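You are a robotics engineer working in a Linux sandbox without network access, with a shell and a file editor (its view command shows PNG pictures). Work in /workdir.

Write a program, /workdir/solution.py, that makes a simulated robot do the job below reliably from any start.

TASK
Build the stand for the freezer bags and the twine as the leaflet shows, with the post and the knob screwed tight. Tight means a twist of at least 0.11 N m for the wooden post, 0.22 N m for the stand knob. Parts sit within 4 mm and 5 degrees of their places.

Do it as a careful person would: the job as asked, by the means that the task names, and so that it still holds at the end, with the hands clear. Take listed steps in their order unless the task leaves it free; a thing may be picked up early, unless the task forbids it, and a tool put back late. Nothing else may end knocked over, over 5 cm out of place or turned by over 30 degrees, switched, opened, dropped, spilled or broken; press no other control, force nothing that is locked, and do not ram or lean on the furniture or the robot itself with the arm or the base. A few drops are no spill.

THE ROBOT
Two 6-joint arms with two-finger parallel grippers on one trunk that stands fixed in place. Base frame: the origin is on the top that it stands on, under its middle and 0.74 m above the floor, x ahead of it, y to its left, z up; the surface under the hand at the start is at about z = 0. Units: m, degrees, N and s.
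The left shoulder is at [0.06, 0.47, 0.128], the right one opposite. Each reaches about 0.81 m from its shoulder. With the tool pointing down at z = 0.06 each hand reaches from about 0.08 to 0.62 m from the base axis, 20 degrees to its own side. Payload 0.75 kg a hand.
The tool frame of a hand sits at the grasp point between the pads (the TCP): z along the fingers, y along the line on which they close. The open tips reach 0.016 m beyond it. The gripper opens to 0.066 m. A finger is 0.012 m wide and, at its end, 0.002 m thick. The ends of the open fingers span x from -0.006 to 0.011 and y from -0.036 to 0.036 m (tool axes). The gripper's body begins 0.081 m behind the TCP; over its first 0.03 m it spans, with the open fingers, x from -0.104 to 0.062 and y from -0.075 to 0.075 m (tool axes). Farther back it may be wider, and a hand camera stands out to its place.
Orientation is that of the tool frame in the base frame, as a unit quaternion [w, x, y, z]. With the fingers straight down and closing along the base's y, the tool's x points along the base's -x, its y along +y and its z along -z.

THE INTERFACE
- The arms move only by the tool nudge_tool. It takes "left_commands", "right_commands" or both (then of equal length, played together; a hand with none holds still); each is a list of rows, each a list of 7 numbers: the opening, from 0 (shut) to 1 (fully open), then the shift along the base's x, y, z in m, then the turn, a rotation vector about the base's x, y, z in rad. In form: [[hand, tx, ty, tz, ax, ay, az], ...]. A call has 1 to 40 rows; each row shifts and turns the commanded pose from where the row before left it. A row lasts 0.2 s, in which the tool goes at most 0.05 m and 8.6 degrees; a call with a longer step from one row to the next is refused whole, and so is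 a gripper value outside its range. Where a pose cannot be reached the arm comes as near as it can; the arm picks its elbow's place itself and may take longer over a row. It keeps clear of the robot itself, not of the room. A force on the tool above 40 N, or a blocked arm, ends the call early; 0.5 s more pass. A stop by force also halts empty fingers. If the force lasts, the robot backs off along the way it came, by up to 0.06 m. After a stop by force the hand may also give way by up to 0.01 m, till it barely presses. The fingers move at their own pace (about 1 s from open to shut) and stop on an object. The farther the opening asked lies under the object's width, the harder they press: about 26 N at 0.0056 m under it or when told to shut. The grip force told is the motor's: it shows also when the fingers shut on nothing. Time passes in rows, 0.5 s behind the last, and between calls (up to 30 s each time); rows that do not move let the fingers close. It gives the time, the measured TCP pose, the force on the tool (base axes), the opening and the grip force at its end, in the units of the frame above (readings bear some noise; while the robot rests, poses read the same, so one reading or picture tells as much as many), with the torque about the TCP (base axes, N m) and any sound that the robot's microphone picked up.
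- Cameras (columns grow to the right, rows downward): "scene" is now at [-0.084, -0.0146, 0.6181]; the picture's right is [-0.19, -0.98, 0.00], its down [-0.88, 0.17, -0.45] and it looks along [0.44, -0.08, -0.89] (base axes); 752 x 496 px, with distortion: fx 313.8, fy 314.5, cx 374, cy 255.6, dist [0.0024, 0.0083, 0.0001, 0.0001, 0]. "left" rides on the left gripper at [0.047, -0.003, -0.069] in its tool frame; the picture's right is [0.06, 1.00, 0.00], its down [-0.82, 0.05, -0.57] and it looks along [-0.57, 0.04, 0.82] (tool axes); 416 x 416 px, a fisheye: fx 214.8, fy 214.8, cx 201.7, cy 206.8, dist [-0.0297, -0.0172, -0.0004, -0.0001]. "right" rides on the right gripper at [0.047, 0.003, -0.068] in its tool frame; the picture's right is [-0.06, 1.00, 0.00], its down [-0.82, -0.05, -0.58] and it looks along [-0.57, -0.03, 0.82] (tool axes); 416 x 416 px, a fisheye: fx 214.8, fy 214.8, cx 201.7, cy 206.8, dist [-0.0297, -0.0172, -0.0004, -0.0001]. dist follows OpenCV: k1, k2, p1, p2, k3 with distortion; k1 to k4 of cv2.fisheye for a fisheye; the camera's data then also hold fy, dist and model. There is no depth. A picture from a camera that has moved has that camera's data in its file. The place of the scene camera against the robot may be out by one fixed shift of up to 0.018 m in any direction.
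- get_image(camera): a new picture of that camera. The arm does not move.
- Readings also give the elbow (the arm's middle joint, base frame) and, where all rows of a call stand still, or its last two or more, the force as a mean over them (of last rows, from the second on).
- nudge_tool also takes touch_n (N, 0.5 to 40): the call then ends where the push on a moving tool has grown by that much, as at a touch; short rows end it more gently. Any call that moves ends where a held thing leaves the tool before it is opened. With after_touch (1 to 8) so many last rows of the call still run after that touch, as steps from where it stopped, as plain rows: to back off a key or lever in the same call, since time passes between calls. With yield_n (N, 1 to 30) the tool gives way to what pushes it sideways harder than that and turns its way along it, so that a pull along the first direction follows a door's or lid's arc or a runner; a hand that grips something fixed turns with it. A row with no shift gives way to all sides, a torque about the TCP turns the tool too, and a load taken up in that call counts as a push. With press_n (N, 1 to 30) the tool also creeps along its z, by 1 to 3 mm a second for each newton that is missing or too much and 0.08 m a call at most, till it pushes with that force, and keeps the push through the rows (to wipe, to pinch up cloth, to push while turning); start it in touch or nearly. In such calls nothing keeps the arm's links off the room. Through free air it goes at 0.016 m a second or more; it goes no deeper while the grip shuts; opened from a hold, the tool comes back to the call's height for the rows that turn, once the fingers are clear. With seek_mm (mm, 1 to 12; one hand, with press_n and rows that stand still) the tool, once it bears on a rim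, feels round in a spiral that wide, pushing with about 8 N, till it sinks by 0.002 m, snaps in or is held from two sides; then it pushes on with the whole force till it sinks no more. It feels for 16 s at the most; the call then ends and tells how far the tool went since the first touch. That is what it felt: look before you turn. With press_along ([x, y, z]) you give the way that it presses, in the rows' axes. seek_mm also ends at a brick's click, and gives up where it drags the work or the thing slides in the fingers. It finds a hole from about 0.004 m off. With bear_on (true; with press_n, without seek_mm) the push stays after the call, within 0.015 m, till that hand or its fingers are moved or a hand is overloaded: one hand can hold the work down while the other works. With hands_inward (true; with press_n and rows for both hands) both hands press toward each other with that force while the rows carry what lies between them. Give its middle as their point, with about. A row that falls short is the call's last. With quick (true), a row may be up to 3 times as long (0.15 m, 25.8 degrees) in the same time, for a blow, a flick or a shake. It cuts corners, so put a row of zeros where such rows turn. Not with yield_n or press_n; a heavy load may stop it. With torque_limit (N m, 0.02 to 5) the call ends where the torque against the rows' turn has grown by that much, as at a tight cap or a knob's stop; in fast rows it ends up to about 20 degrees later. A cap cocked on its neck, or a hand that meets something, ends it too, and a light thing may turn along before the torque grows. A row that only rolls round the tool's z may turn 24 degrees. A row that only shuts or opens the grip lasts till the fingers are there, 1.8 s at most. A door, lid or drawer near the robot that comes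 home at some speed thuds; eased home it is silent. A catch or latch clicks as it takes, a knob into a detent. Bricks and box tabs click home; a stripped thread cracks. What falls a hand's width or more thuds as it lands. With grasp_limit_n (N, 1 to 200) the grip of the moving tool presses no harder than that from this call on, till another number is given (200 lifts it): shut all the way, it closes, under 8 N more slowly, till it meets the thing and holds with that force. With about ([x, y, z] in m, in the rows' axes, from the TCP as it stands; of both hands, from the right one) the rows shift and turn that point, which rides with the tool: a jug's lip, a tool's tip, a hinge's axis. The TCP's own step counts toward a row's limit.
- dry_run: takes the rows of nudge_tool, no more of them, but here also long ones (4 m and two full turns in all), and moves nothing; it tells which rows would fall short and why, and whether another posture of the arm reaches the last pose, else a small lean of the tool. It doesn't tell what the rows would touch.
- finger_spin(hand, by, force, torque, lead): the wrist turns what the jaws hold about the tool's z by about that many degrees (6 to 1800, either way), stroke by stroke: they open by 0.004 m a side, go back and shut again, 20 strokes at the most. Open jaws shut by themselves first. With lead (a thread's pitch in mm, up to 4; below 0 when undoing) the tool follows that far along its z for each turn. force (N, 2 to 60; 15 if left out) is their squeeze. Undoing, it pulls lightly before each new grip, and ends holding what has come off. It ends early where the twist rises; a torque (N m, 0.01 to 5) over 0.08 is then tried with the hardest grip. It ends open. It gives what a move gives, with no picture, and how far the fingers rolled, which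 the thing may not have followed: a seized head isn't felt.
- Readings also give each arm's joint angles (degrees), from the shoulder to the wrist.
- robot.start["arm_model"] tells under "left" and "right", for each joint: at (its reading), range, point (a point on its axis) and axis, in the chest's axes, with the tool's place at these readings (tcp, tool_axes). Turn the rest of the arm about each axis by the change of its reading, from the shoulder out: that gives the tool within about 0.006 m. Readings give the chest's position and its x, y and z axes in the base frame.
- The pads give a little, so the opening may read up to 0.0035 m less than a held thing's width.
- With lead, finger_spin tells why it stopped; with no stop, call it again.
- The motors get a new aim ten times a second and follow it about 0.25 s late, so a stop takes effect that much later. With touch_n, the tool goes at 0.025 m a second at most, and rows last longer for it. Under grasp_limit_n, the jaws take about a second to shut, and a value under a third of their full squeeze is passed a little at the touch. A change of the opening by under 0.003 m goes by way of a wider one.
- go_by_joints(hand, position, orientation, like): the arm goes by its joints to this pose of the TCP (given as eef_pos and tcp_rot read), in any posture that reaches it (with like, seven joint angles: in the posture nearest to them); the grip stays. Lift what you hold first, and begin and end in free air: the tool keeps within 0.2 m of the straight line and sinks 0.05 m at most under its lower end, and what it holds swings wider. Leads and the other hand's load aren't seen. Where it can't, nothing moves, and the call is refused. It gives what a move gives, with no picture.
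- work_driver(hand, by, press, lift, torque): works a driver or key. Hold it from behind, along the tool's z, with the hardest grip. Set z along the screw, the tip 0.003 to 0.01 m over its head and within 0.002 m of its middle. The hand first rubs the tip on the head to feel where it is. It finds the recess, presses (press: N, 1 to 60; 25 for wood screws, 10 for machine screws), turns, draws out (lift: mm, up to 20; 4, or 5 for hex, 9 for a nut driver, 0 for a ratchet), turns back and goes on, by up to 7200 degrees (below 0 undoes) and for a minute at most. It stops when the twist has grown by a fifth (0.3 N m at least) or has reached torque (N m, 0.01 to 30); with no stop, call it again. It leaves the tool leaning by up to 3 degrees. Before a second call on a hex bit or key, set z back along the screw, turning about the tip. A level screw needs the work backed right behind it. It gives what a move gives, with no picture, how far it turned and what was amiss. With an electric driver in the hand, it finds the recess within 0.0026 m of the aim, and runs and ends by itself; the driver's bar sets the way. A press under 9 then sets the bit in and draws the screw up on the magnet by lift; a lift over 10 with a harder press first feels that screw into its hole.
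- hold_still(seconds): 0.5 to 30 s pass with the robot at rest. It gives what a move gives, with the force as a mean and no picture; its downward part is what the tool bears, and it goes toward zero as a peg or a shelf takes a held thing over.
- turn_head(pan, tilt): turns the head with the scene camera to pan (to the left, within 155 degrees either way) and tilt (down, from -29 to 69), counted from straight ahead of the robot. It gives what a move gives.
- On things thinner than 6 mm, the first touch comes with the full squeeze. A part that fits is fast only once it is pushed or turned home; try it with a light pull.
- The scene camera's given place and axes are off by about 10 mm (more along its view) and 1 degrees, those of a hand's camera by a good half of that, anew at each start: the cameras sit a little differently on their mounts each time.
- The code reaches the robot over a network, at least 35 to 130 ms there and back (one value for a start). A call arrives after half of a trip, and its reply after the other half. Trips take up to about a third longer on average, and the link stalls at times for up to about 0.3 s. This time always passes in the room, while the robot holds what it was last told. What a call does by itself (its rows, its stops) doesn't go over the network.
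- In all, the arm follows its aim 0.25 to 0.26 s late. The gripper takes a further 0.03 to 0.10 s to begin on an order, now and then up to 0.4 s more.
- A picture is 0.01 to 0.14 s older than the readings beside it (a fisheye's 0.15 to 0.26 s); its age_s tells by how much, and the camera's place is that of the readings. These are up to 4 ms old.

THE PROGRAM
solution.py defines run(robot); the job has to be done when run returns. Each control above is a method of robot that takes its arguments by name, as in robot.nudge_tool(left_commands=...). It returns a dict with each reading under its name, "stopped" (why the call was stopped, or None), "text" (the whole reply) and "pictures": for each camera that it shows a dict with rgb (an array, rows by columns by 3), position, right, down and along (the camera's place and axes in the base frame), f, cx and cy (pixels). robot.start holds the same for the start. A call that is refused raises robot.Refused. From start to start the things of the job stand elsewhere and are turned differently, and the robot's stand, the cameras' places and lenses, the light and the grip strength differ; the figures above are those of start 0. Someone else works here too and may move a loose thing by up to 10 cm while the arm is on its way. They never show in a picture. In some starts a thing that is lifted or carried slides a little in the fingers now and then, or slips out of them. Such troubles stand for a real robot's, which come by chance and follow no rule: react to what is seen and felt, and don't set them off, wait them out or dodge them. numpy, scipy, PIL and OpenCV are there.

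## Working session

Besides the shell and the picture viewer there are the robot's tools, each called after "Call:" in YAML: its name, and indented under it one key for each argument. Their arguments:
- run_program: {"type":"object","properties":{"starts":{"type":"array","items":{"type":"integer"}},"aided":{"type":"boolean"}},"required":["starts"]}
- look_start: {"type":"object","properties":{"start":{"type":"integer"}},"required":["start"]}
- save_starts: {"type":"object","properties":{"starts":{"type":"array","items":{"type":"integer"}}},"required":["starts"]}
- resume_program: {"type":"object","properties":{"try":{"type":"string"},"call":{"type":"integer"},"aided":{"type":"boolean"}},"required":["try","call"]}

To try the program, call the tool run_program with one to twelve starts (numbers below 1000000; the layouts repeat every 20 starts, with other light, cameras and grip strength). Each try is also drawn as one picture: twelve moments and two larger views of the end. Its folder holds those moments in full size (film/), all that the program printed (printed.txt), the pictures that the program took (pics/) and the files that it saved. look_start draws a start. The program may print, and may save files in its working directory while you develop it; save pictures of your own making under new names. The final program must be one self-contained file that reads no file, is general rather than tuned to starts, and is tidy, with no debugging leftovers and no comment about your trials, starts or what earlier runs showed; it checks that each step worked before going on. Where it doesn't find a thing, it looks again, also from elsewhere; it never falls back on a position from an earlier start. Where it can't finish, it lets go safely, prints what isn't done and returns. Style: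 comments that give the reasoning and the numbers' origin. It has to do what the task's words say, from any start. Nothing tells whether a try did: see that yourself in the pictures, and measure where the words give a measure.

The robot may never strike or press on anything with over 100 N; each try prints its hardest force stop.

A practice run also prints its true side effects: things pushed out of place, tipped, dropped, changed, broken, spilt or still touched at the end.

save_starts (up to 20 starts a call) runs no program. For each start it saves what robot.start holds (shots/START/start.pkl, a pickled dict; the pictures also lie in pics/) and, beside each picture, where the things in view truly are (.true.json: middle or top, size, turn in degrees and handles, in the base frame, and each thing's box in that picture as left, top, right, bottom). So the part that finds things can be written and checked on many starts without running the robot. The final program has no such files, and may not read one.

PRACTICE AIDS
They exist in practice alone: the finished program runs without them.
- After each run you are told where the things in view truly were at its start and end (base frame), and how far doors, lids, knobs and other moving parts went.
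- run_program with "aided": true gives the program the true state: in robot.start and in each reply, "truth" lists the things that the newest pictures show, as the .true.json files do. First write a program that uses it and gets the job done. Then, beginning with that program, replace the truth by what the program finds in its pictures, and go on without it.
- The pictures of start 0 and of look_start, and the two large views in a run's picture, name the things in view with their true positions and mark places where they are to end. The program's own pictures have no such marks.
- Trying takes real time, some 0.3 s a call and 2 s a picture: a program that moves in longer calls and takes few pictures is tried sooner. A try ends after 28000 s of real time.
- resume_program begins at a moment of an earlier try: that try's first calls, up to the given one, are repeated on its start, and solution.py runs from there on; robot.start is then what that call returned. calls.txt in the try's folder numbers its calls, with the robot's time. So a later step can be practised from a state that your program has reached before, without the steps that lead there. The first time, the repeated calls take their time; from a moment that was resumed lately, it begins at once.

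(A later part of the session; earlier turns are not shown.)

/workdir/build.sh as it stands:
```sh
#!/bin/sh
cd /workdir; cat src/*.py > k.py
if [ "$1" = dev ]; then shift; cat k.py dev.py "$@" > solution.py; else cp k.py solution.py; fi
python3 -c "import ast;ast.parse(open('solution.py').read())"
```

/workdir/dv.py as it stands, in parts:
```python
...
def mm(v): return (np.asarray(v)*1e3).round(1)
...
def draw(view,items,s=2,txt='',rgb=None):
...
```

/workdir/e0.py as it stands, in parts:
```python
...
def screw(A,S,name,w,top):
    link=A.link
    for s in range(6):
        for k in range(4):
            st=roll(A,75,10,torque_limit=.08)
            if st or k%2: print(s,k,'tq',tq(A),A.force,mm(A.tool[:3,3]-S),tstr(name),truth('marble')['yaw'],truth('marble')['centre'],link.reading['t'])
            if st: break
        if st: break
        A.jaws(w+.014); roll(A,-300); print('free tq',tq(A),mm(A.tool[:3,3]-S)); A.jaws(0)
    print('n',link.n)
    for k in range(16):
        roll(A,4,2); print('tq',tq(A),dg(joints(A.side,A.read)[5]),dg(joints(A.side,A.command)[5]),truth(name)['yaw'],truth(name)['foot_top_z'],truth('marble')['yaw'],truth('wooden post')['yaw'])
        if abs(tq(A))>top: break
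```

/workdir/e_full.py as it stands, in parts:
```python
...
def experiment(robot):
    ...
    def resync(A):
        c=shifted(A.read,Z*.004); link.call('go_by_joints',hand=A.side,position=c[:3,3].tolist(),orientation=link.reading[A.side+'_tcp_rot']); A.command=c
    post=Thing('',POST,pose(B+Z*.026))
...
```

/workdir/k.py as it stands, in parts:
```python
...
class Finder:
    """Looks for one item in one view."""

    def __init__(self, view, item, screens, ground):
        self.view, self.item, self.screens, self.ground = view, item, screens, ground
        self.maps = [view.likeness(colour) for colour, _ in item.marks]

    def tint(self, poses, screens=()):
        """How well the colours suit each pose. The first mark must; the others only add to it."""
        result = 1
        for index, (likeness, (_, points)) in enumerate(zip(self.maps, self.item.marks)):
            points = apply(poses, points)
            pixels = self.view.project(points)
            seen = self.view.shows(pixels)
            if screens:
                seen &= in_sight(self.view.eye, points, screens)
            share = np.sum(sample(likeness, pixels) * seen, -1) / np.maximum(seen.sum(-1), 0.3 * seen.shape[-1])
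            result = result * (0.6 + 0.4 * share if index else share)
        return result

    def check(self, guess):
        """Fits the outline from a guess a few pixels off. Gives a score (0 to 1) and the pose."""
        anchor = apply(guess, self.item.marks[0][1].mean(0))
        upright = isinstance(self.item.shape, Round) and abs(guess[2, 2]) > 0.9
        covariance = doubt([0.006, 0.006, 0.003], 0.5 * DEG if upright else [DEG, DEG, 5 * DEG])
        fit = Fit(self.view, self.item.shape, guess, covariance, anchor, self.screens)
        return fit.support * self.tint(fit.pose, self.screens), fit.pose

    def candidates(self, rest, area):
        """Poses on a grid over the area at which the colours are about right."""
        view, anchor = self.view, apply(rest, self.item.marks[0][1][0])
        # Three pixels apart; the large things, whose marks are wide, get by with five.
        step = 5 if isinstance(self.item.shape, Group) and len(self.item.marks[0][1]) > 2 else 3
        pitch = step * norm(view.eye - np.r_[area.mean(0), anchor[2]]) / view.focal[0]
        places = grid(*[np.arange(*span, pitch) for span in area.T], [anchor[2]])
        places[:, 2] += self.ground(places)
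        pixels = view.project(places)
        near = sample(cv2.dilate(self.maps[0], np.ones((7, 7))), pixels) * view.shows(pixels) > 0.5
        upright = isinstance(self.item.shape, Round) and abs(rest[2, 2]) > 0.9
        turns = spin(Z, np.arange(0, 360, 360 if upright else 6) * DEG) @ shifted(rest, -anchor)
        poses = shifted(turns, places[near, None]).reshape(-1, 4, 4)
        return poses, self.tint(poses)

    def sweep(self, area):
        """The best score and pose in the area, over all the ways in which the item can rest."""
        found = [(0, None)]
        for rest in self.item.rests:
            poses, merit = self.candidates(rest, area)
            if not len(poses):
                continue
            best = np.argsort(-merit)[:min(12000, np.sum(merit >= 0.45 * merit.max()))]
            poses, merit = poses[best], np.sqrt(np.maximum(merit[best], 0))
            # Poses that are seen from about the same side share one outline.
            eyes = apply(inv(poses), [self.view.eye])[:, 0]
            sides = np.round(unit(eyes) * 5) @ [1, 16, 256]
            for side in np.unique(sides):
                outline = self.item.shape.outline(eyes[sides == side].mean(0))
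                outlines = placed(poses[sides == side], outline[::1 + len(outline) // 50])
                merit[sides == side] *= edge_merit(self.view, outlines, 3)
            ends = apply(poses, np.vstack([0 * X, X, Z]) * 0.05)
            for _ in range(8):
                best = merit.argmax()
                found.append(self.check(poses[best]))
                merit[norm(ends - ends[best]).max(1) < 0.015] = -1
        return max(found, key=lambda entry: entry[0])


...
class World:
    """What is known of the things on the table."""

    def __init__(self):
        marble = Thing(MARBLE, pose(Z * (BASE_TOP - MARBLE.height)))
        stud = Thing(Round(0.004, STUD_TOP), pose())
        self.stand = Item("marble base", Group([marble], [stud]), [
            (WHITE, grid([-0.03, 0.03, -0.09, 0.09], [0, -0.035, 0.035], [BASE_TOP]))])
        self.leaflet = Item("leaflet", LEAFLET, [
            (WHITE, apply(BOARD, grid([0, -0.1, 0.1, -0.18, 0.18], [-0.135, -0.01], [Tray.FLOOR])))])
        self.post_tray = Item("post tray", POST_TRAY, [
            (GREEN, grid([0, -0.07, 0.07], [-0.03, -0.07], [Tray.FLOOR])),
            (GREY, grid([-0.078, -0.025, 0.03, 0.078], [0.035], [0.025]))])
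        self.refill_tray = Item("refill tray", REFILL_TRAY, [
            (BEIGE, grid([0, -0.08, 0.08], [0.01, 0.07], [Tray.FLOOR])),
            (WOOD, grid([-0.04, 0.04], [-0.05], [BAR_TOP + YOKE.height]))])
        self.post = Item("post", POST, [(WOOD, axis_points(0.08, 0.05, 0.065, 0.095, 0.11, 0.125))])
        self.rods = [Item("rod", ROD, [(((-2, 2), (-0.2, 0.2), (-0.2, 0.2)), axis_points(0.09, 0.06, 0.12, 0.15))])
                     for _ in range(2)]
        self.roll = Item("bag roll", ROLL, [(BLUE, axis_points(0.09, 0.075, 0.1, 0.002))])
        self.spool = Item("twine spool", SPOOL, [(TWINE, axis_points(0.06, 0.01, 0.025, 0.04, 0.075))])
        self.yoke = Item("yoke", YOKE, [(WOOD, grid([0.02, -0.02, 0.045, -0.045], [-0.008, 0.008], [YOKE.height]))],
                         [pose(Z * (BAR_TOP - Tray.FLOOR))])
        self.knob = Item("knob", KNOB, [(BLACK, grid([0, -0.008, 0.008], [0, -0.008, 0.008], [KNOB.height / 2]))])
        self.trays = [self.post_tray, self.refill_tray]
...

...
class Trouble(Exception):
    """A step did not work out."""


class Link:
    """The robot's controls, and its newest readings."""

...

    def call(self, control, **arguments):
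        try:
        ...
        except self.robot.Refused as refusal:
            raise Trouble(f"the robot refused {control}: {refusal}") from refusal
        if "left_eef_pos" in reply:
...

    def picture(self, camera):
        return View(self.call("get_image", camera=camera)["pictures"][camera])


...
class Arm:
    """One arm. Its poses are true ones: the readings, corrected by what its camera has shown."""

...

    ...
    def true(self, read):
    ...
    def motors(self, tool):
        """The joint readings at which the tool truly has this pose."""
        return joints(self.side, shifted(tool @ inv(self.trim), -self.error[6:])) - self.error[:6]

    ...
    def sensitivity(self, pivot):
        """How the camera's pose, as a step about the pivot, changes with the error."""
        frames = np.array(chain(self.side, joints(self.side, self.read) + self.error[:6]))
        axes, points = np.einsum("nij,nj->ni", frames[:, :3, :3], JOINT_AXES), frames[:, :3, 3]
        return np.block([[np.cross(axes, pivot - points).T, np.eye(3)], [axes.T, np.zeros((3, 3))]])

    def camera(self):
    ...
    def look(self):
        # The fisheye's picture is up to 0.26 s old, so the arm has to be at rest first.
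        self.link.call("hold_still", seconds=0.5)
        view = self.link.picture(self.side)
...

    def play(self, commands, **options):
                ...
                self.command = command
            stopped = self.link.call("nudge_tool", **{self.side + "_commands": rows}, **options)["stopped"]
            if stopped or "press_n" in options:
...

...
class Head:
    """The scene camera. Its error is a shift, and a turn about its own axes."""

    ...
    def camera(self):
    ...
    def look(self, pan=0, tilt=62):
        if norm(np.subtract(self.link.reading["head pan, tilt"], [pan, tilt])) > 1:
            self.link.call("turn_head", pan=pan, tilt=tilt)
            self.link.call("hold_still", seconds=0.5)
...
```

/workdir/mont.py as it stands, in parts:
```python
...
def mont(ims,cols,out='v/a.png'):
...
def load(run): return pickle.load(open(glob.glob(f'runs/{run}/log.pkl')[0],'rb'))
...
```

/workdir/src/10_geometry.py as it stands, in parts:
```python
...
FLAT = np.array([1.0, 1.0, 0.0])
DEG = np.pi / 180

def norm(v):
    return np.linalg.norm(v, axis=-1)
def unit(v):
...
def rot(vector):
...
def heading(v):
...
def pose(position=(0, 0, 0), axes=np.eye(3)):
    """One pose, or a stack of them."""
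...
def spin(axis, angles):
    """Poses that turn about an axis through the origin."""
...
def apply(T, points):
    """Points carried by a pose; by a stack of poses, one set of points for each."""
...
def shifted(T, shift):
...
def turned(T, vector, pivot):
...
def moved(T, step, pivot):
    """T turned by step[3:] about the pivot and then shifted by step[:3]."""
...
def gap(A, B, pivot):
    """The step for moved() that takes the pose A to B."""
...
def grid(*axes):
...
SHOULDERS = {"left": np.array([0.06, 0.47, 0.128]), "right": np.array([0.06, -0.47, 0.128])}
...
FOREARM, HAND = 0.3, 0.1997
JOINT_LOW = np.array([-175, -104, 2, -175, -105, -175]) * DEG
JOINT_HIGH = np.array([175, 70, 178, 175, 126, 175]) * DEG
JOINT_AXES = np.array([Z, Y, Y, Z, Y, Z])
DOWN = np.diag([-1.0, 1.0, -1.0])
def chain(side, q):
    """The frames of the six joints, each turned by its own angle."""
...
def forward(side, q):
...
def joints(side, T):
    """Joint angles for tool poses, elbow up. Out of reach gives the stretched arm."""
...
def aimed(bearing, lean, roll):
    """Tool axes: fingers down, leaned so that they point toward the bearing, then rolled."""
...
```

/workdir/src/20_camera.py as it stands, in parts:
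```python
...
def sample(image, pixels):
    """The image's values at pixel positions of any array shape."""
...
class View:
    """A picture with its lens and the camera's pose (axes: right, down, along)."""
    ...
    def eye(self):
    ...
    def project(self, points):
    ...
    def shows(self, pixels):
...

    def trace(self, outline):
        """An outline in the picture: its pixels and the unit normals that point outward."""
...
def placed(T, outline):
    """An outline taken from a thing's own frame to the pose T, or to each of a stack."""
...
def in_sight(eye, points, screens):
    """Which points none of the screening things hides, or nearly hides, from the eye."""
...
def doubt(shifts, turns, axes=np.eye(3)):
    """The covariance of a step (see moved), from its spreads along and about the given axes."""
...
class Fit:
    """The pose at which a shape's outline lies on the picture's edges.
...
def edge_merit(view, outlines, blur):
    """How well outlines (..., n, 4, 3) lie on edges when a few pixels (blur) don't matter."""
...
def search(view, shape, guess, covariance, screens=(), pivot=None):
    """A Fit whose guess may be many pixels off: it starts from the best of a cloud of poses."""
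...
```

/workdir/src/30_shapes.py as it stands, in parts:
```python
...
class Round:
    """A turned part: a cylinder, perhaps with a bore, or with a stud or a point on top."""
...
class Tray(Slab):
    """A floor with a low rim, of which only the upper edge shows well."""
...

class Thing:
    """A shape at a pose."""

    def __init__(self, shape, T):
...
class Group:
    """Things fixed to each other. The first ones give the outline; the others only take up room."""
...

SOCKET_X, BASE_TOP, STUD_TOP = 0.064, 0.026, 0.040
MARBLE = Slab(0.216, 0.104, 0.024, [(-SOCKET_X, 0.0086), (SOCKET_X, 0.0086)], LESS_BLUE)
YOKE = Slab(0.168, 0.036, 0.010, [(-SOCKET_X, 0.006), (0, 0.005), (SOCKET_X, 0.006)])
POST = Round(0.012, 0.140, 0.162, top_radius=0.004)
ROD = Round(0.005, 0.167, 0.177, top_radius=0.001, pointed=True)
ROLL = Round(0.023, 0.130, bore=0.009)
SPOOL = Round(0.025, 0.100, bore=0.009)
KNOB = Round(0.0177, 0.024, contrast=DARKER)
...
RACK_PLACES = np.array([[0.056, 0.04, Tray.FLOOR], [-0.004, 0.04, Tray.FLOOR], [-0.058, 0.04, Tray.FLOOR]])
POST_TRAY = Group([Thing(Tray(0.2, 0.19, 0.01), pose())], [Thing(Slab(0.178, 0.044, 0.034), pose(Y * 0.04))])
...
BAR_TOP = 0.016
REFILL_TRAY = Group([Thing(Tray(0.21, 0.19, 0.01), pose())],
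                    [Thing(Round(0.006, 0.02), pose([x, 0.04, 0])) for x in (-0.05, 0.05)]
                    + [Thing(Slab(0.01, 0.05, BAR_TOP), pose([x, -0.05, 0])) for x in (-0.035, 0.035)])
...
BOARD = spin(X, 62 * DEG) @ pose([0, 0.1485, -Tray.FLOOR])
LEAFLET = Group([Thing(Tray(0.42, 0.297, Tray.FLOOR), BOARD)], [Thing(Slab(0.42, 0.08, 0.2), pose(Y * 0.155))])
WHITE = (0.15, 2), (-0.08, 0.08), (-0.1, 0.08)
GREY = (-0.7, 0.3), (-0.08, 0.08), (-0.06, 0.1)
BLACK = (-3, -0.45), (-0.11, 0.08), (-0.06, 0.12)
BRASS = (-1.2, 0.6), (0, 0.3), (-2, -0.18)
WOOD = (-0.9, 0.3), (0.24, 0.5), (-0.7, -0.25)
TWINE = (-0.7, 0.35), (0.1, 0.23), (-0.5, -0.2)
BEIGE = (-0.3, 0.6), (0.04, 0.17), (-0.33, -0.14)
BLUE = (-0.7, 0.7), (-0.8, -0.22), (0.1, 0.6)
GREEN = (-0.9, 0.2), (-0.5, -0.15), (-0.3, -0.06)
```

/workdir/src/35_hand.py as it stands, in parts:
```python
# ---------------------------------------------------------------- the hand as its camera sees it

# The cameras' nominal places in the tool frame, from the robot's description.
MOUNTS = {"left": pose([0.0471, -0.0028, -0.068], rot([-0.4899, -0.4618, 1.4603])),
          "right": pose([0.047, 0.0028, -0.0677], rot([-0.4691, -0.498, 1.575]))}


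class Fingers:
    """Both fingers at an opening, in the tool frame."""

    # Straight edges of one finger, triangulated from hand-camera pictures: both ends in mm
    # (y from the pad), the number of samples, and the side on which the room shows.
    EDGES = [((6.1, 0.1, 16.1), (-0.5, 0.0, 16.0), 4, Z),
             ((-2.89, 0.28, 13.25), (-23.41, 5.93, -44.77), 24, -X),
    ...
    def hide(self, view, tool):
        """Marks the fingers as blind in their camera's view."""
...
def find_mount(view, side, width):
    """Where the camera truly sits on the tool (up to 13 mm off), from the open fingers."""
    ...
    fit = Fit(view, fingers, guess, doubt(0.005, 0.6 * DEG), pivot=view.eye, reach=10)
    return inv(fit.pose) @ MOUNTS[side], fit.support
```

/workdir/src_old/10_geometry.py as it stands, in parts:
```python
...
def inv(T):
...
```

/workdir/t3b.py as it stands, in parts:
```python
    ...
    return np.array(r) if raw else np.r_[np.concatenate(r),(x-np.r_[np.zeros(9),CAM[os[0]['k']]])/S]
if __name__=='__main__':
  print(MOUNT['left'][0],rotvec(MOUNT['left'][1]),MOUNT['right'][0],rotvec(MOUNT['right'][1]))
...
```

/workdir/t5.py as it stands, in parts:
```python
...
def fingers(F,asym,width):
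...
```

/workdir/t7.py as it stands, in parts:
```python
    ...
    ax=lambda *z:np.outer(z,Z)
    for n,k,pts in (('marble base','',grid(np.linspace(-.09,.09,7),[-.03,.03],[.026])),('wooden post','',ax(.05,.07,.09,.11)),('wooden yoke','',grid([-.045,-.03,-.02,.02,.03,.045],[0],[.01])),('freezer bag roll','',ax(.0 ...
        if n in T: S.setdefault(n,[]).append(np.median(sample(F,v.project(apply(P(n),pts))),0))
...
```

View /workdir/v/b.png

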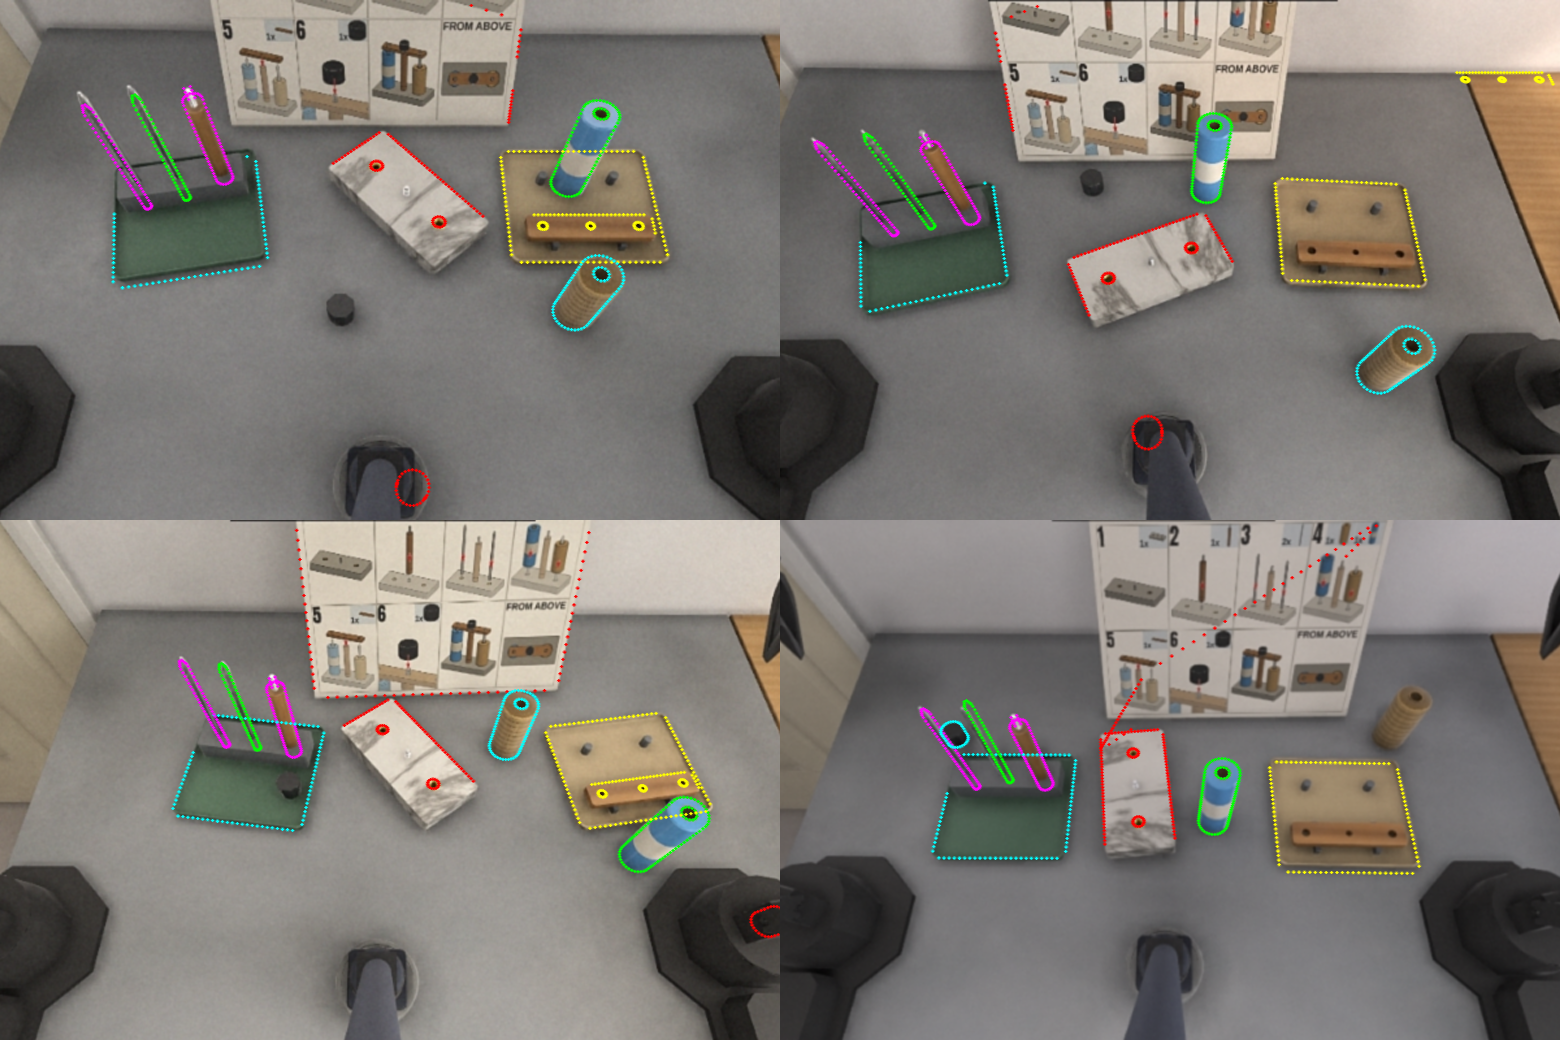

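View /workdir/v/a.png

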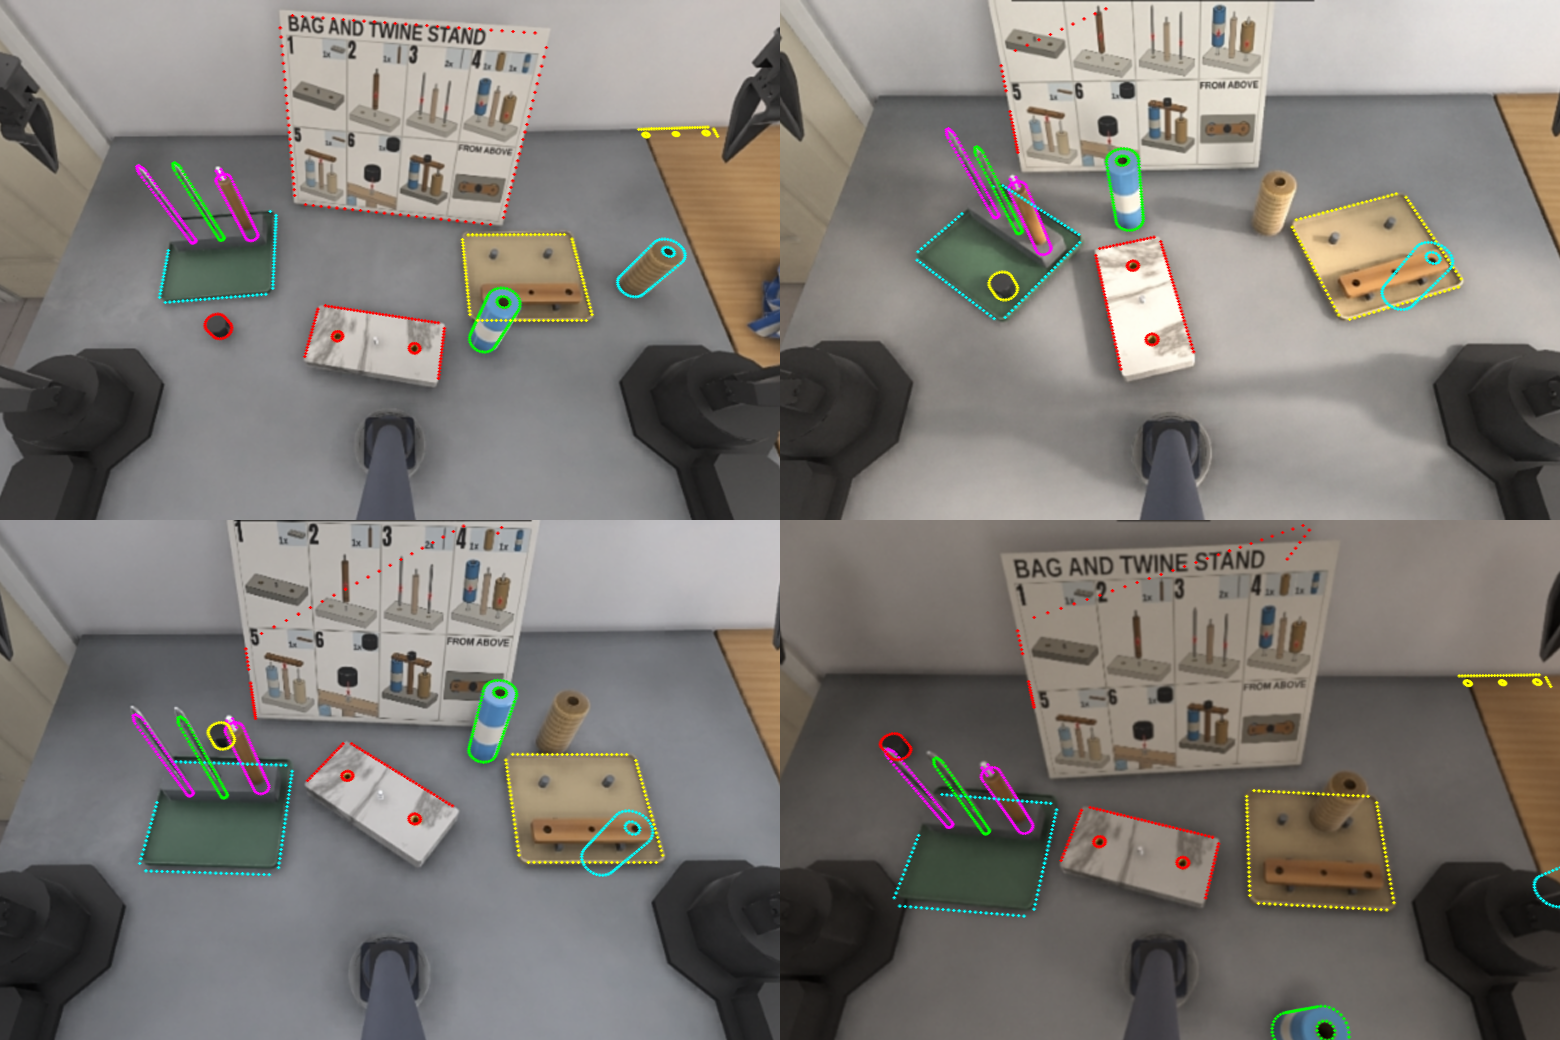

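```bash
cd /workdir && cat > t9.py <<'E'
from dv import *
import json
fs=sorted(glob.glob('runs/019_*')+glob.glob('runs/020_*'))
for n in ['marble base','bag stand leaflet','post tray','refill tray']:
    o=[]
    for i in range(20):
        ts=[t for f in glob.glob(f'shots/{i}/pics/*.true.json') for t in (lambda d:d if isinstance(d,list) else d.get('things',d))(json.load(open(f))) if t['name']==n]
        o.append(round(ts[0]['yaw']) if ts else None)
    print(n,o)
E
python3 t9.py; ls runs/012*/ runs/012*/film; grep -n "tq" runs/012*/out.txt | head -40
```

```text
marble base [-177, -138, 39, -67, -92, -143, 75, -174, -59, -93, 80, 133, 15, 53, -29, -133, -144, 27, -80, -159]
bag stand leaflet [-91, -89, -88, -89, -92, -87, -86, -89, -91, -94, -99, None, -89, -93, None, -90, -92, -97, -86, -91]
post tray [-80, -78, -99, -76, -80, -98, -95, -90, -90, -116, -85, -105, -126, -92, -68, -92, -86, -85, -80, -77]
refill tray [-96, -89, -90, -93, -95, -81, -93, -91, -86, -90, -90, -90, -72, -90, -94, -90, -84, -87, -96, -93]
runs/012_start0/:
calls.txt
film
film.png
log.pkl
out.txt
pics
printed.txt
solution.py

runs/012_start0/film:
00_0s.png
01_33s.png
02_78s.png
03_101s.png
04_127s.png
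05_162s.png
06_230s.png
07_285s.png
08_354s.png
09_442s.png
10_614s.png
11_667s.png
19:0 1 tq -0.025 [-0.4 -3.  -1.2] [  0.8   1.4 149.8] [0.208, -0.01, 0.112] tilt 1 yaw 73.0 z [0.031, 0.194] -177.0 [0.208, -0.012, 0.021] 127.2
20:0 3 tq -0.054 [-0.2 -1.9  2.2] [ -1.1   2.9 148.9] [0.208, -0.012, 0.111] tilt 0 yaw -77.0 z [0.03, 0.192] -177.0 [0.208, -0.012, 0.02] 131.5
21:free tq -0.034 [  1.6   2.6 148.3]
22:1 1 tq -0.012 [ 0.4 -2.   0.3] [  0.7   2.1 148.6] [0.208, -0.01, 0.111] tilt 1 yaw 135.0 z [0.03, 0.193] -177.0 [0.208, -0.011, 0.021] 143.8
23:1 3 tq -0.013 [-0.2 -1.   0.5] [ -1.    2.7 147.4] [0.208, -0.012, 0.11] tilt 0 yaw -13.0 z [0.029, 0.191] -177.0 [0.208, -0.012, 0.02] 148.2
24:free tq -0.021 [  1.2   3.5 146.2]
25:2 1 tq -0.008 [ 0.  -0.8  0.5] [  0.6   2.7 146.9] [0.208, -0.009, 0.111] tilt 1 yaw -162.0 z [0.029, 0.192] -177.0 [0.208, -0.011, 0.021] 160.1
26:2 3 tq -0.03 [-2.1  4.1 -3.1] [ -1.4   3.5 145.8] [0.208, -0.011, 0.109] tilt 0 yaw 48.0 z [0.028, 0.19] -177.0 [0.208, -0.012, 0.02] 164.4
27:free tq -0.011 [  1.8   2.8 146.2]
28:3 1 tq -0.044 [ 0.9 -4.   0.8] [  0.6   1.8 146.5] [0.208, -0.01, 0.109] tilt 1 yaw -103.0 z [0.028, 0.19] -177.0 [0.208, -0.011, 0.021] 176.3
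29:3 3 tq -0.081 [-1.   2.6 -0.9] [ -0.6   3.1 145.9] [0.208, -0.011, 0.108] tilt 0 yaw 106.0 z [0.027, 0.189] -177.0 [0.208, -0.012, 0.02] 180.6
30:free tq -0.03 [  1.8   4.  146.4]
31:4 1 tq -0.019 [-0.2 -0.6  0.6] [  0.8   2.4 147.1] [0.208, -0.009, 0.108] tilt 1 yaw -41.0 z [0.027, 0.19] -177.0 [0.208, -0.011, 0.021] 192.2
33:4 3 tq 0.21 [ 1.  -1.3 -0.1] [ -2.2   2.3 146.6] [0.208, -0.011, 0.107] tilt 1 yaw -134.0 z [0.026, 0.189] -177.0 [0.208, -0.011, 0.02] 195.6
35:tq -0.203 94.9 97.93 -134.0 [0.026, 0.189] -177.0 -134.0
103:0 1 tq -0.043 [2.4 8.  3. ] [ -0.1   1.9 198.3] [0.208, -0.013, 0.195] tilt 0 yaw -81.0 z [0.183, 0.207] -177.0 [0.208, -0.012, 0.02] 536.6
104:0 3 tq -0.092 [ 0.  -4.4 -5.1] [ -0.1  -2.4 197.6] [0.208, -0.013, 0.195] tilt 0 yaw 131.0 z [0.183, 0.207] -177.0 [0.208, -0.012, 0.02] 541.0
105:free tq -0.019 [ -0.7  -2.6 199.7]
106:1 1 tq -0.007 [3.8 9.4 4.5] [  0.    1.4 199.2] [0.208, -0.014, 0.194] tilt 1 yaw -19.0 z [0.182, 0.207] -177.0 [0.208, -0.012, 0.02] 553.0
107:1 3 tq -0.035 [-0.4 -3.2  0.8] [ -0.2  -2.5 197.6] [0.208, -0.012, 0.194] tilt 0 yaw -169.0 z [0.182, 0.206] -177.0 [0.208, -0.012, 0.02] 557.8
108:free tq 0.052 [-19.7   2.8 201.5]
109:2 1 tq -0.032 [3.1 9.4 3.2] [ -0.5   0.4 195.1] [0.202, -0.043, 0.193] tilt 0 yaw 171.0 z [0.181, 0.205] -159.0 [0.202, -0.043, 0.02] 570.8
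110:2 3 tq -0.029 [ 3.4 -2.7 -2.3] [  8.6  -4.  200.9] [0.202, -0.043, 0.193] tilt 0 yaw -160.0 z [0.181, 0.206] -159.0 [0.202, -0.043, 0.02] 576.3
111:free tq 0.172 [-30.4   5.4 203.4]
112:3 1 tq -0.043 [3.5 5.7 2.5] [  5.1  -1.2 197.9] [0.203, -0.042, 0.193] tilt 0 yaw -4.0 z [0.181, 0.205] -160.0 [0.203, -0.042, 0.02] 589.0
113:3 3 tq -0.036 [ 3.2 -4.5 -1.6] [ 11.   -4.1 200.8] [0.202, -0.042, 0.193] tilt 0 yaw 30.0 z [0.181, 0.205] -160.0 [0.203, -0.042, 0.02] 594.9
114:free tq 0.213 [-31.4   5.5 203.1]
115:4 1 tq -0.089 [ 7.3 13.3  6.6] [  9.2  -1.5 197.7] [0.203, -0.041, 0.192] tilt 0 yaw -149.0 z [0.18, 0.204] -160.0 [0.203, -0.041, 0.02] 607.4
116:4 3 tq -0.05 [ 4.4 -1.5 -0.4] [ 14.   -5.6 200.3] [0.202, -0.041, 0.192] tilt 0 yaw -100.0 z [0.18, 0.205] -160.0 [0.203, -0.041, 0.02] 613.7
117:free tq 0.169 [-30.4   5.3 202.9]
118:5 1 tq -0.016 [6.4 7.5 7.2] [ 12.5  -3.5 200.4] [0.203, -0.041, 0.192] tilt 0 yaw 119.0 z [0.18, 0.204] -162.0 [0.204, -0.041, 0.02] 625.5
119:5 3 tq -0.017 [ 2.9 -1.6 -1.5] [ 10.8  -3.  201. ] [0.203, -0.042, 0.192] tilt 0 yaw 178.0 z [0.18, 0.204] -162.0 [0.204, -0.041, 0.02] 631.6
120:free tq 0.26 [-32.4   5.1 203.3]
122:tq -0.01 -142.36 -142.94 -47.0 [0.179, 0.203] -163.0 -120.0
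123:tq 0.001 -138.43 -138.94 -47.0 [0.179, 0.203] -163.0 -120.0
124:tq 0.011 -134.63 -134.94 -47.0 [0.179, 0.203] -163.0 -120.0
125:tq 0.027 -130.52 -130.94 -47.0 [0.179, 0.203] -163.0 -120.0
126:tq -0.032 -126.72 -126.94 -47.0 [0.179, 0.203] -163.0 -120.0
127:tq 0.004 -122.77 -122.94 -47.0 [0.179, 0.203] -163.0 -120.0
128:tq -0.033 -118.82 -118.94 -47.0 [0.179, 0.203] -163.0 -120.0
```

Call:
look_start:
  start: 10

```text
t: 0.0
left_eef_pos: [0.3101, 0.1691, 0.2525]
left_tcp_rot: [-0.004, 0.002, 1.0, 0.006]
left_force: [0.4, -0.5, -0.2]
left_wrist_torque: [-0.05, -0.01, 0.0]
left_grip_width: 0.0659
left_gripper_force: 0.0
left_joint angles: [50.3, 7.1, 0.0, 76.4, 0.0, 97.4, 50.0]
left_elbow: [0.122, 0.396, 0.418]
right_eef_pos: [0.335, -0.1108, 0.2496]
right_tcp_rot: [-0.005, -0.002, 1.0, -0.007]
right_force: [0.2, 0.1, 0.2]
right_wrist_torque: [-0.01, 0.0, 0.01]
right_grip_width: 0.0659
right_gripper_force: 0.1
right_joint angles: [52.6, 20.8, 0.0, 57.2, 0.0, 102.9, 52.3]
right_elbow: [0.159, -0.3411, 0.3871]
chest position: [0.0001, -0.0002, 0.128]
chest axes: [[1.0, 0.0, 0.0], [0.0, 1.0, 0.0], [0.0, 0.0, 1.0]]
head pan, tilt: [-0.5, 60.2]
pictures: runs/021_start10/pics/000_scene.png, runs/021_start10/pics/000_right.png, runs/021_start10/pics/000_left.png
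```

View /workdir/runs/012_start0/film/09_442s.png

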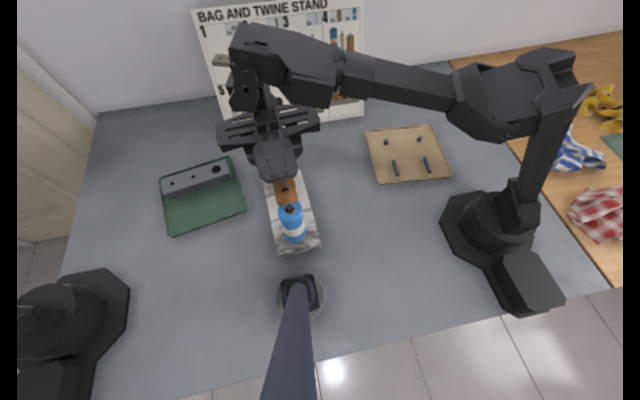

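View /workdir/runs/021_start10/pics/000_scene.png

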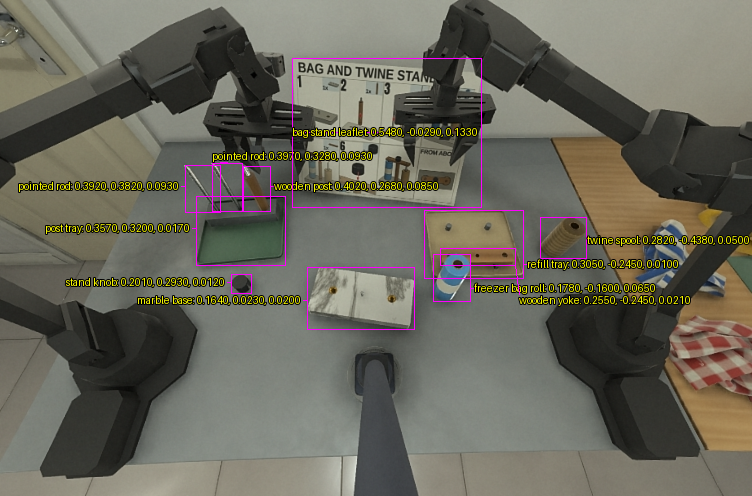

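```bash
cd /workdir && python3 - <<'E'
s=open('src/10_geometry.py').read()
s=s.replace('''JOINT_LOW = np.array([-175, -104, 2, -175, -105, -175]) * DEG
JOINT_HIGH = np.array([175, 70, 178, 175, 126, 175]) * DEG
''','''# The working ranges also stay clear of the stretched elbow and of the straight wrist, where
# small moves of the tool would call for large ones of the joints.
JOINT_LOW = np.array([-170, -70, 36, -150, 15, -165]) * DEG
JOINT_HIGH = np.array([170, 66, 160, 150, 120, 165]) * DEG
''')
open('src/10_geometry.py','w').write(s)
s=open('src/30_shapes.py').read()
s=s.replace('''class Thing:
    """A shape at a pose."""
''','''class Balls:
    """Spheres, as rows of x, y, z and radius."""

    def __init__(self, rows):
        self.rows = np.array(rows, float)

    def distance(self, p):
        centres = self.rows[:, :3]
        squares = norm(p)[..., None] ** 2 - 2 * p @ centres.T + norm(centres) ** 2
        return np.min(np.sqrt(np.abs(squares)) - self.rows[:, 3], -1)


class Thing:
    """A shape at a pose."""
''')
open('src/30_shapes.py','w').write(s)
s=open('src/20_camera.py').read()
s=s.replace('''    def trace(self, outline):''','''    def cover(self, balls):
        """Marks spheres (x, y, z, radius) that stand before the camera as blind."""
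        for ball in balls[(balls[:, :3] - self.eye) @ self.pose[:3, 2] > 2 * balls[:, 3]]:
            skin = self.project(ball[:3] + ball[3] * unit(grid(*[[-1, 0, 1]] * 3)))
            cv2.fillConvexPoly(self.blind, cv2.convexHull(skin.astype(np.int32)), 1)

    def trace(self, outline):''')
open('src/20_camera.py','w').write(s)
E
cat > src/40_find.py <<'E'
# ---------------------------------------------------------------- what is on the table

# Where things are looked for: as far as either arm reaches.
TABLE = np.array([[-0.2, -0.6], [0.62, 0.6]])
# The robot's own fixtures: the camera's pole, which leans back, and the arms' pedestals.
TRUNK = Balls([[0, 0, 0, 0.055]] + [[-0.16 * z, 0, z, 0.036] for z in np.arange(0.04, 0.5, 0.035)]
              + [[x, y, z, radius] for y in (-0.47, 0.47)
                 for x, z, radius in ((0.06, -0.01, 0.115), (0.06, 0.12, 0.07), (-0.09, 0, 0.08))])


class Item(Thing):
    """A named thing on the table; its pose is None while that isn't known.

    marks are pairs of a colour and points in its frame that show that colour from any side.
    rests are the ways in which it can rest on the table, headings (degrees) how it may be turned."""

    def __init__(self, name, shape, marks, rests=(np.eye(4),), headings=(0, 360)):
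        super().__init__(shape, None)
        self.name, self.marks, self.rests, self.headings = name, marks, rests, headings

    def upright(self, T):
        """Whether it is a round thing on end, whose heading can't be seen and doesn't matter."""
        return isinstance(self.shape, Round) and abs(T[2, 2]) > 0.9


class Seat:
    """Where a part belongs, in the base's frame.

    mouth is the height at which its foot meets the stud, socket or rod. A threaded part at
    first stands higher by thread, and is tight at the torque."""

    def __init__(self, x, z, mouth, thread=0.0, torque=None):
        self.pose, self.mouth, self.thread, self.torque = pose([x, 0, z]), mouth, thread, torque


class Part(Item):
    """An item that goes onto the stand. holds are the heights over its foot at which to grip it."""

    def __init__(self, name, shape, marks, seat, holds, rests=(np.eye(4),)):
        super().__init__(name, shape, marks, rests)
        self.seat, self.holds = seat, holds
        # The turns that leave it looking the same.
        self.twins = spin(Z, np.arange(0, 360, 15 if isinstance(shape, Round) else 180) * DEG)
        # 7 mm on either side is twice what the hand strays on its way down.
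        self.opening = min(shape.width + 0.014, FULL_OPENING)


def along_axis(*heights):
    return np.outer(heights, Z)


class World:
    """What is known of the things on the table."""

    def __init__(self):
        marble, stud = Thing(MARBLE, pose(Z * (BASE_TOP - MARBLE.height))), Thing(Round(0.004, STUD_TOP), pose())
        self.stand = Item("marble base", Group([marble], [stud]), [
            (WHITE, grid([-0.03, 0.03, -0.09, 0.09], [0, -0.035, 0.035], [BASE_TOP]))], headings=(0, 180))
        leaflet = Item("leaflet", LEAFLET, [
            (WHITE, apply(BOARD, grid([0, -0.1, 0.1, -0.18, 0.18], [-0.135, -0.01], [Tray.FLOOR])))],
            headings=(-126, -50))
        self.post_tray = Item("post tray", POST_TRAY, [
            (GREEN, grid([0, -0.07, 0.07], [-0.03, -0.07], [Tray.FLOOR])),
            (GREY, grid([-0.078, -0.03, 0.025, 0.078], [0.035], [0.025]))])
        refill_tray = Item("refill tray", REFILL_TRAY, [
            (BEIGE, grid([0, -0.08, 0.08], [0.01, 0.07], [Tray.FLOOR])),
            (WOOD, grid([-0.04, 0.04], [-0.05], [BAR_TOP + YOKE.height]))])
        self.trays = [self.post_tray, refill_tray]

        shoulder, tip = BASE_TOP + POST.body, SOCKET_FLOOR + ROD.height
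        self.post = Part("post", POST, [(WOOD, along_axis(0.08, 0.05, 0.065, 0.095, 0.11, 0.125))],
                         Seat(0, BASE_TOP, STUD_TOP, thread=0.005, torque=0.11), [0.122, 0.1])
        self.rods = [Part("rod", ROD, [(STEEL, along_axis(0.09, 0.06, 0.12, 0.15))],
                          Seat(x, SOCKET_FLOOR, BASE_TOP), [0.148, 0.12]) for x in (-SOCKET_X, SOCKET_X)]
        # The base's x points to the robot's left, where the leaflet has the bags.
        roll = Part("bag roll", ROLL, [(BLUE, along_axis(0.09, 0.075, 0.1, 0.002))],
                    Seat(SOCKET_X, BASE_TOP, tip), [0.1, 0.08])
        spool = Part("twine spool", SPOOL, [(TWINE, along_axis(0.06, 0.01, 0.025, 0.04, 0.075))],
                     Seat(-SOCKET_X, BASE_TOP, tip), [0.082, 0.06])
        self.yoke = Part("yoke", YOKE, [(WOOD, grid([0.02, -0.02, 0.045, -0.045], [-0.008, 0.008], [YOKE.height]))],
                         Seat(0, shoulder, BASE_TOP + POST.height), [0.005], [pose(Z * (BAR_TOP - Tray.FLOOR))])
        self.knob = Part("knob", KNOB, [(BLACK, grid([0, -0.008, 0.008], [0, -0.008, 0.008], [KNOB.height / 2]))],
                         Seat(0, shoulder + YOKE.height, BASE_TOP + POST.height, thread=0.008, torque=0.22), [0.012])
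        # In the leaflet's order.
        self.parts = [self.post, *self.rods, roll, spool, self.yoke, self.knob]
        # In the order in which they are looked for: tall things first, since they hide others.
        self.items = [self.stand, roll, self.post, *self.trays, leaflet, *self.rods, spool, self.yoke, self.knob]

    def things(self, *without):
        return [item for item in self.items if item.pose is not None and item not in without]

    def distance(self, points, *without):
        """From points to the nearest thing, the robot's trunk or the table."""
        return np.min([points[..., 2], TRUNK.distance(points)]
                      + [thing.distance(points) for thing in self.things(*without)], 0)

    def ground(self, places, item):
        """The height of what the item would rest on at these places."""
        heights = np.zeros(np.shape(places)[:-1])
        for tray in self.trays if isinstance(item, Part) else ():
            if tray.pose is not None:
                heights = np.maximum(heights, Tray.FLOOR * (tray.distance(places * FLAT) < 0))
        return heights

    def goal(self, part):
        """The pose in which a part is let go of on the stand."""
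        return shifted(self.stand.pose @ part.seat.pose, Z * part.seat.thread)

    def attach(self, part):
        """From now on the part belongs to the stand. Those without play also show where that is."""
        self.items.remove(part)
        group = self.stand.shape
        (group.outlined if part is self.post else group.others).append(Thing(part.shape, part.seat.pose))


class Finder:
    """Looks for one item in one view."""

    def __init__(self, view, item, world):
        self.view, self.item, self.world = view, item, world
        self.maps = [view.likeness(colour) for colour, _ in item.marks]

    def tint(self, poses, screens=()):
        """How well the colours suit each pose. The first mark must; the others only add to it."""
        result = 1
        for index, (likeness, (_, points)) in enumerate(zip(self.maps, self.item.marks)):
            points = apply(poses, points)
            pixels = self.view.project(points)
            seen = self.view.shows(pixels)
            if screens:
                seen &= in_sight(self.view.eye, points, screens)
            share = np.sum(sample(likeness, pixels) * seen, -1) / np.maximum(seen.sum(-1), 0.3 * seen.shape[-1])
            result = result * (0.6 + 0.4 * share if index else share)
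        return result

    def check(self, guess):
        """Fits the outline from a guess a few pixels off. Gives a score (0 to 1) and the pose."""
        anchor, screens = apply(guess, self.item.marks[0][1].mean(0)), self.world.things(self.item)
        covariance = doubt([0.006, 0.006, 0.002], 0.5 * DEG if self.item.upright(guess) else [DEG, DEG, 5 * DEG])
        fit = Fit(self.view, self.item.shape, guess, covariance, anchor, screens)
        return fit.support * self.tint(fit.pose, screens), fit.pose

    def candidates(self, rest, area):
        """Poses on a grid over the area at which the colours are about right."""
        view, item, anchor = self.view, self.item, apply(rest, self.item.marks[0][1][0])
        # Three pixels apart; the large things, whose marks are wide, get by with five.
        pitch = (3 if isinstance(item, Part) else 5) * norm(view.eye - np.r_[area.mean(0), anchor[2]]) / view.focal[0]
        places = grid(*[np.arange(*span, pitch) for span in area.T], [anchor[2]])
        places[:, 2] += self.world.ground(places, item)
        pixels = view.project(places)
        near = sample(cv2.dilate(self.maps[0], np.ones((7, 7))), pixels) * view.shows(pixels) > 0.5
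        turns = spin(Z, np.arange(*item.headings, 360 if item.upright(rest) else 6) * DEG) @ shifted(rest, -anchor)
        poses = shifted(turns, places[near, None]).reshape(-1, 4, 4)
        return poses, self.tint(poses)

    def sweep(self, area):
        """The best score and pose in the area, over all the ways in which the item can rest."""
        found = [(0, None)]
        for rest in self.item.rests:
            poses, merit = self.candidates(rest, area)
            if not len(poses):
                continue
            best = np.argsort(-merit)[:np.clip(np.sum(merit >= 0.45 * merit.max()), 1, 12000)]
            poses, merit = poses[best], np.sqrt(np.maximum(merit[best], 0))
            # Poses that are seen from about the same side share one outline.
            eyes = apply(inv(poses), [self.view.eye])[:, 0]
            sides = np.round(unit(eyes) * 5) @ [1, 16, 256]
            for side in np.unique(sides):
                outline = self.item.shape.outline(eyes[sides == side].mean(0))
                outlines = placed(poses[sides == side], outline[::1 + len(outline) // 50])
                merit[sides == side] *= edge_merit(self.view, outlines, 3)
            ends = apply(poses, np.vstack([0 * X, X, Z]) * 0.05)
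            for _ in range(8):
                best = merit.argmax()
                found.append(self.check(poses[best]))
                merit[norm(ends - ends[best]).max(1) < 0.015] = -1
        return max(found, key=first)


E
python3 - <<'E'
s=open('/workdir/src/30_shapes.py').read()
s=s.replace("SOCKET_X, BASE_TOP, STUD_TOP = 0.064, 0.026, 0.040","SOCKET_X, SOCKET_FLOOR, BASE_TOP, STUD_TOP = 0.064, 0.006, 0.026, 0.040")
s=s.replace("BRASS = (-1.2, 0.6), (0, 0.3), (-2, -0.18)\n","STEEL = (-2, 2), (-0.2, 0.2), (-0.2, 0.2)\n")
open('/workdir/src/30_shapes.py','w').write(s)
s=open('/workdir/src/10_geometry.py').read()
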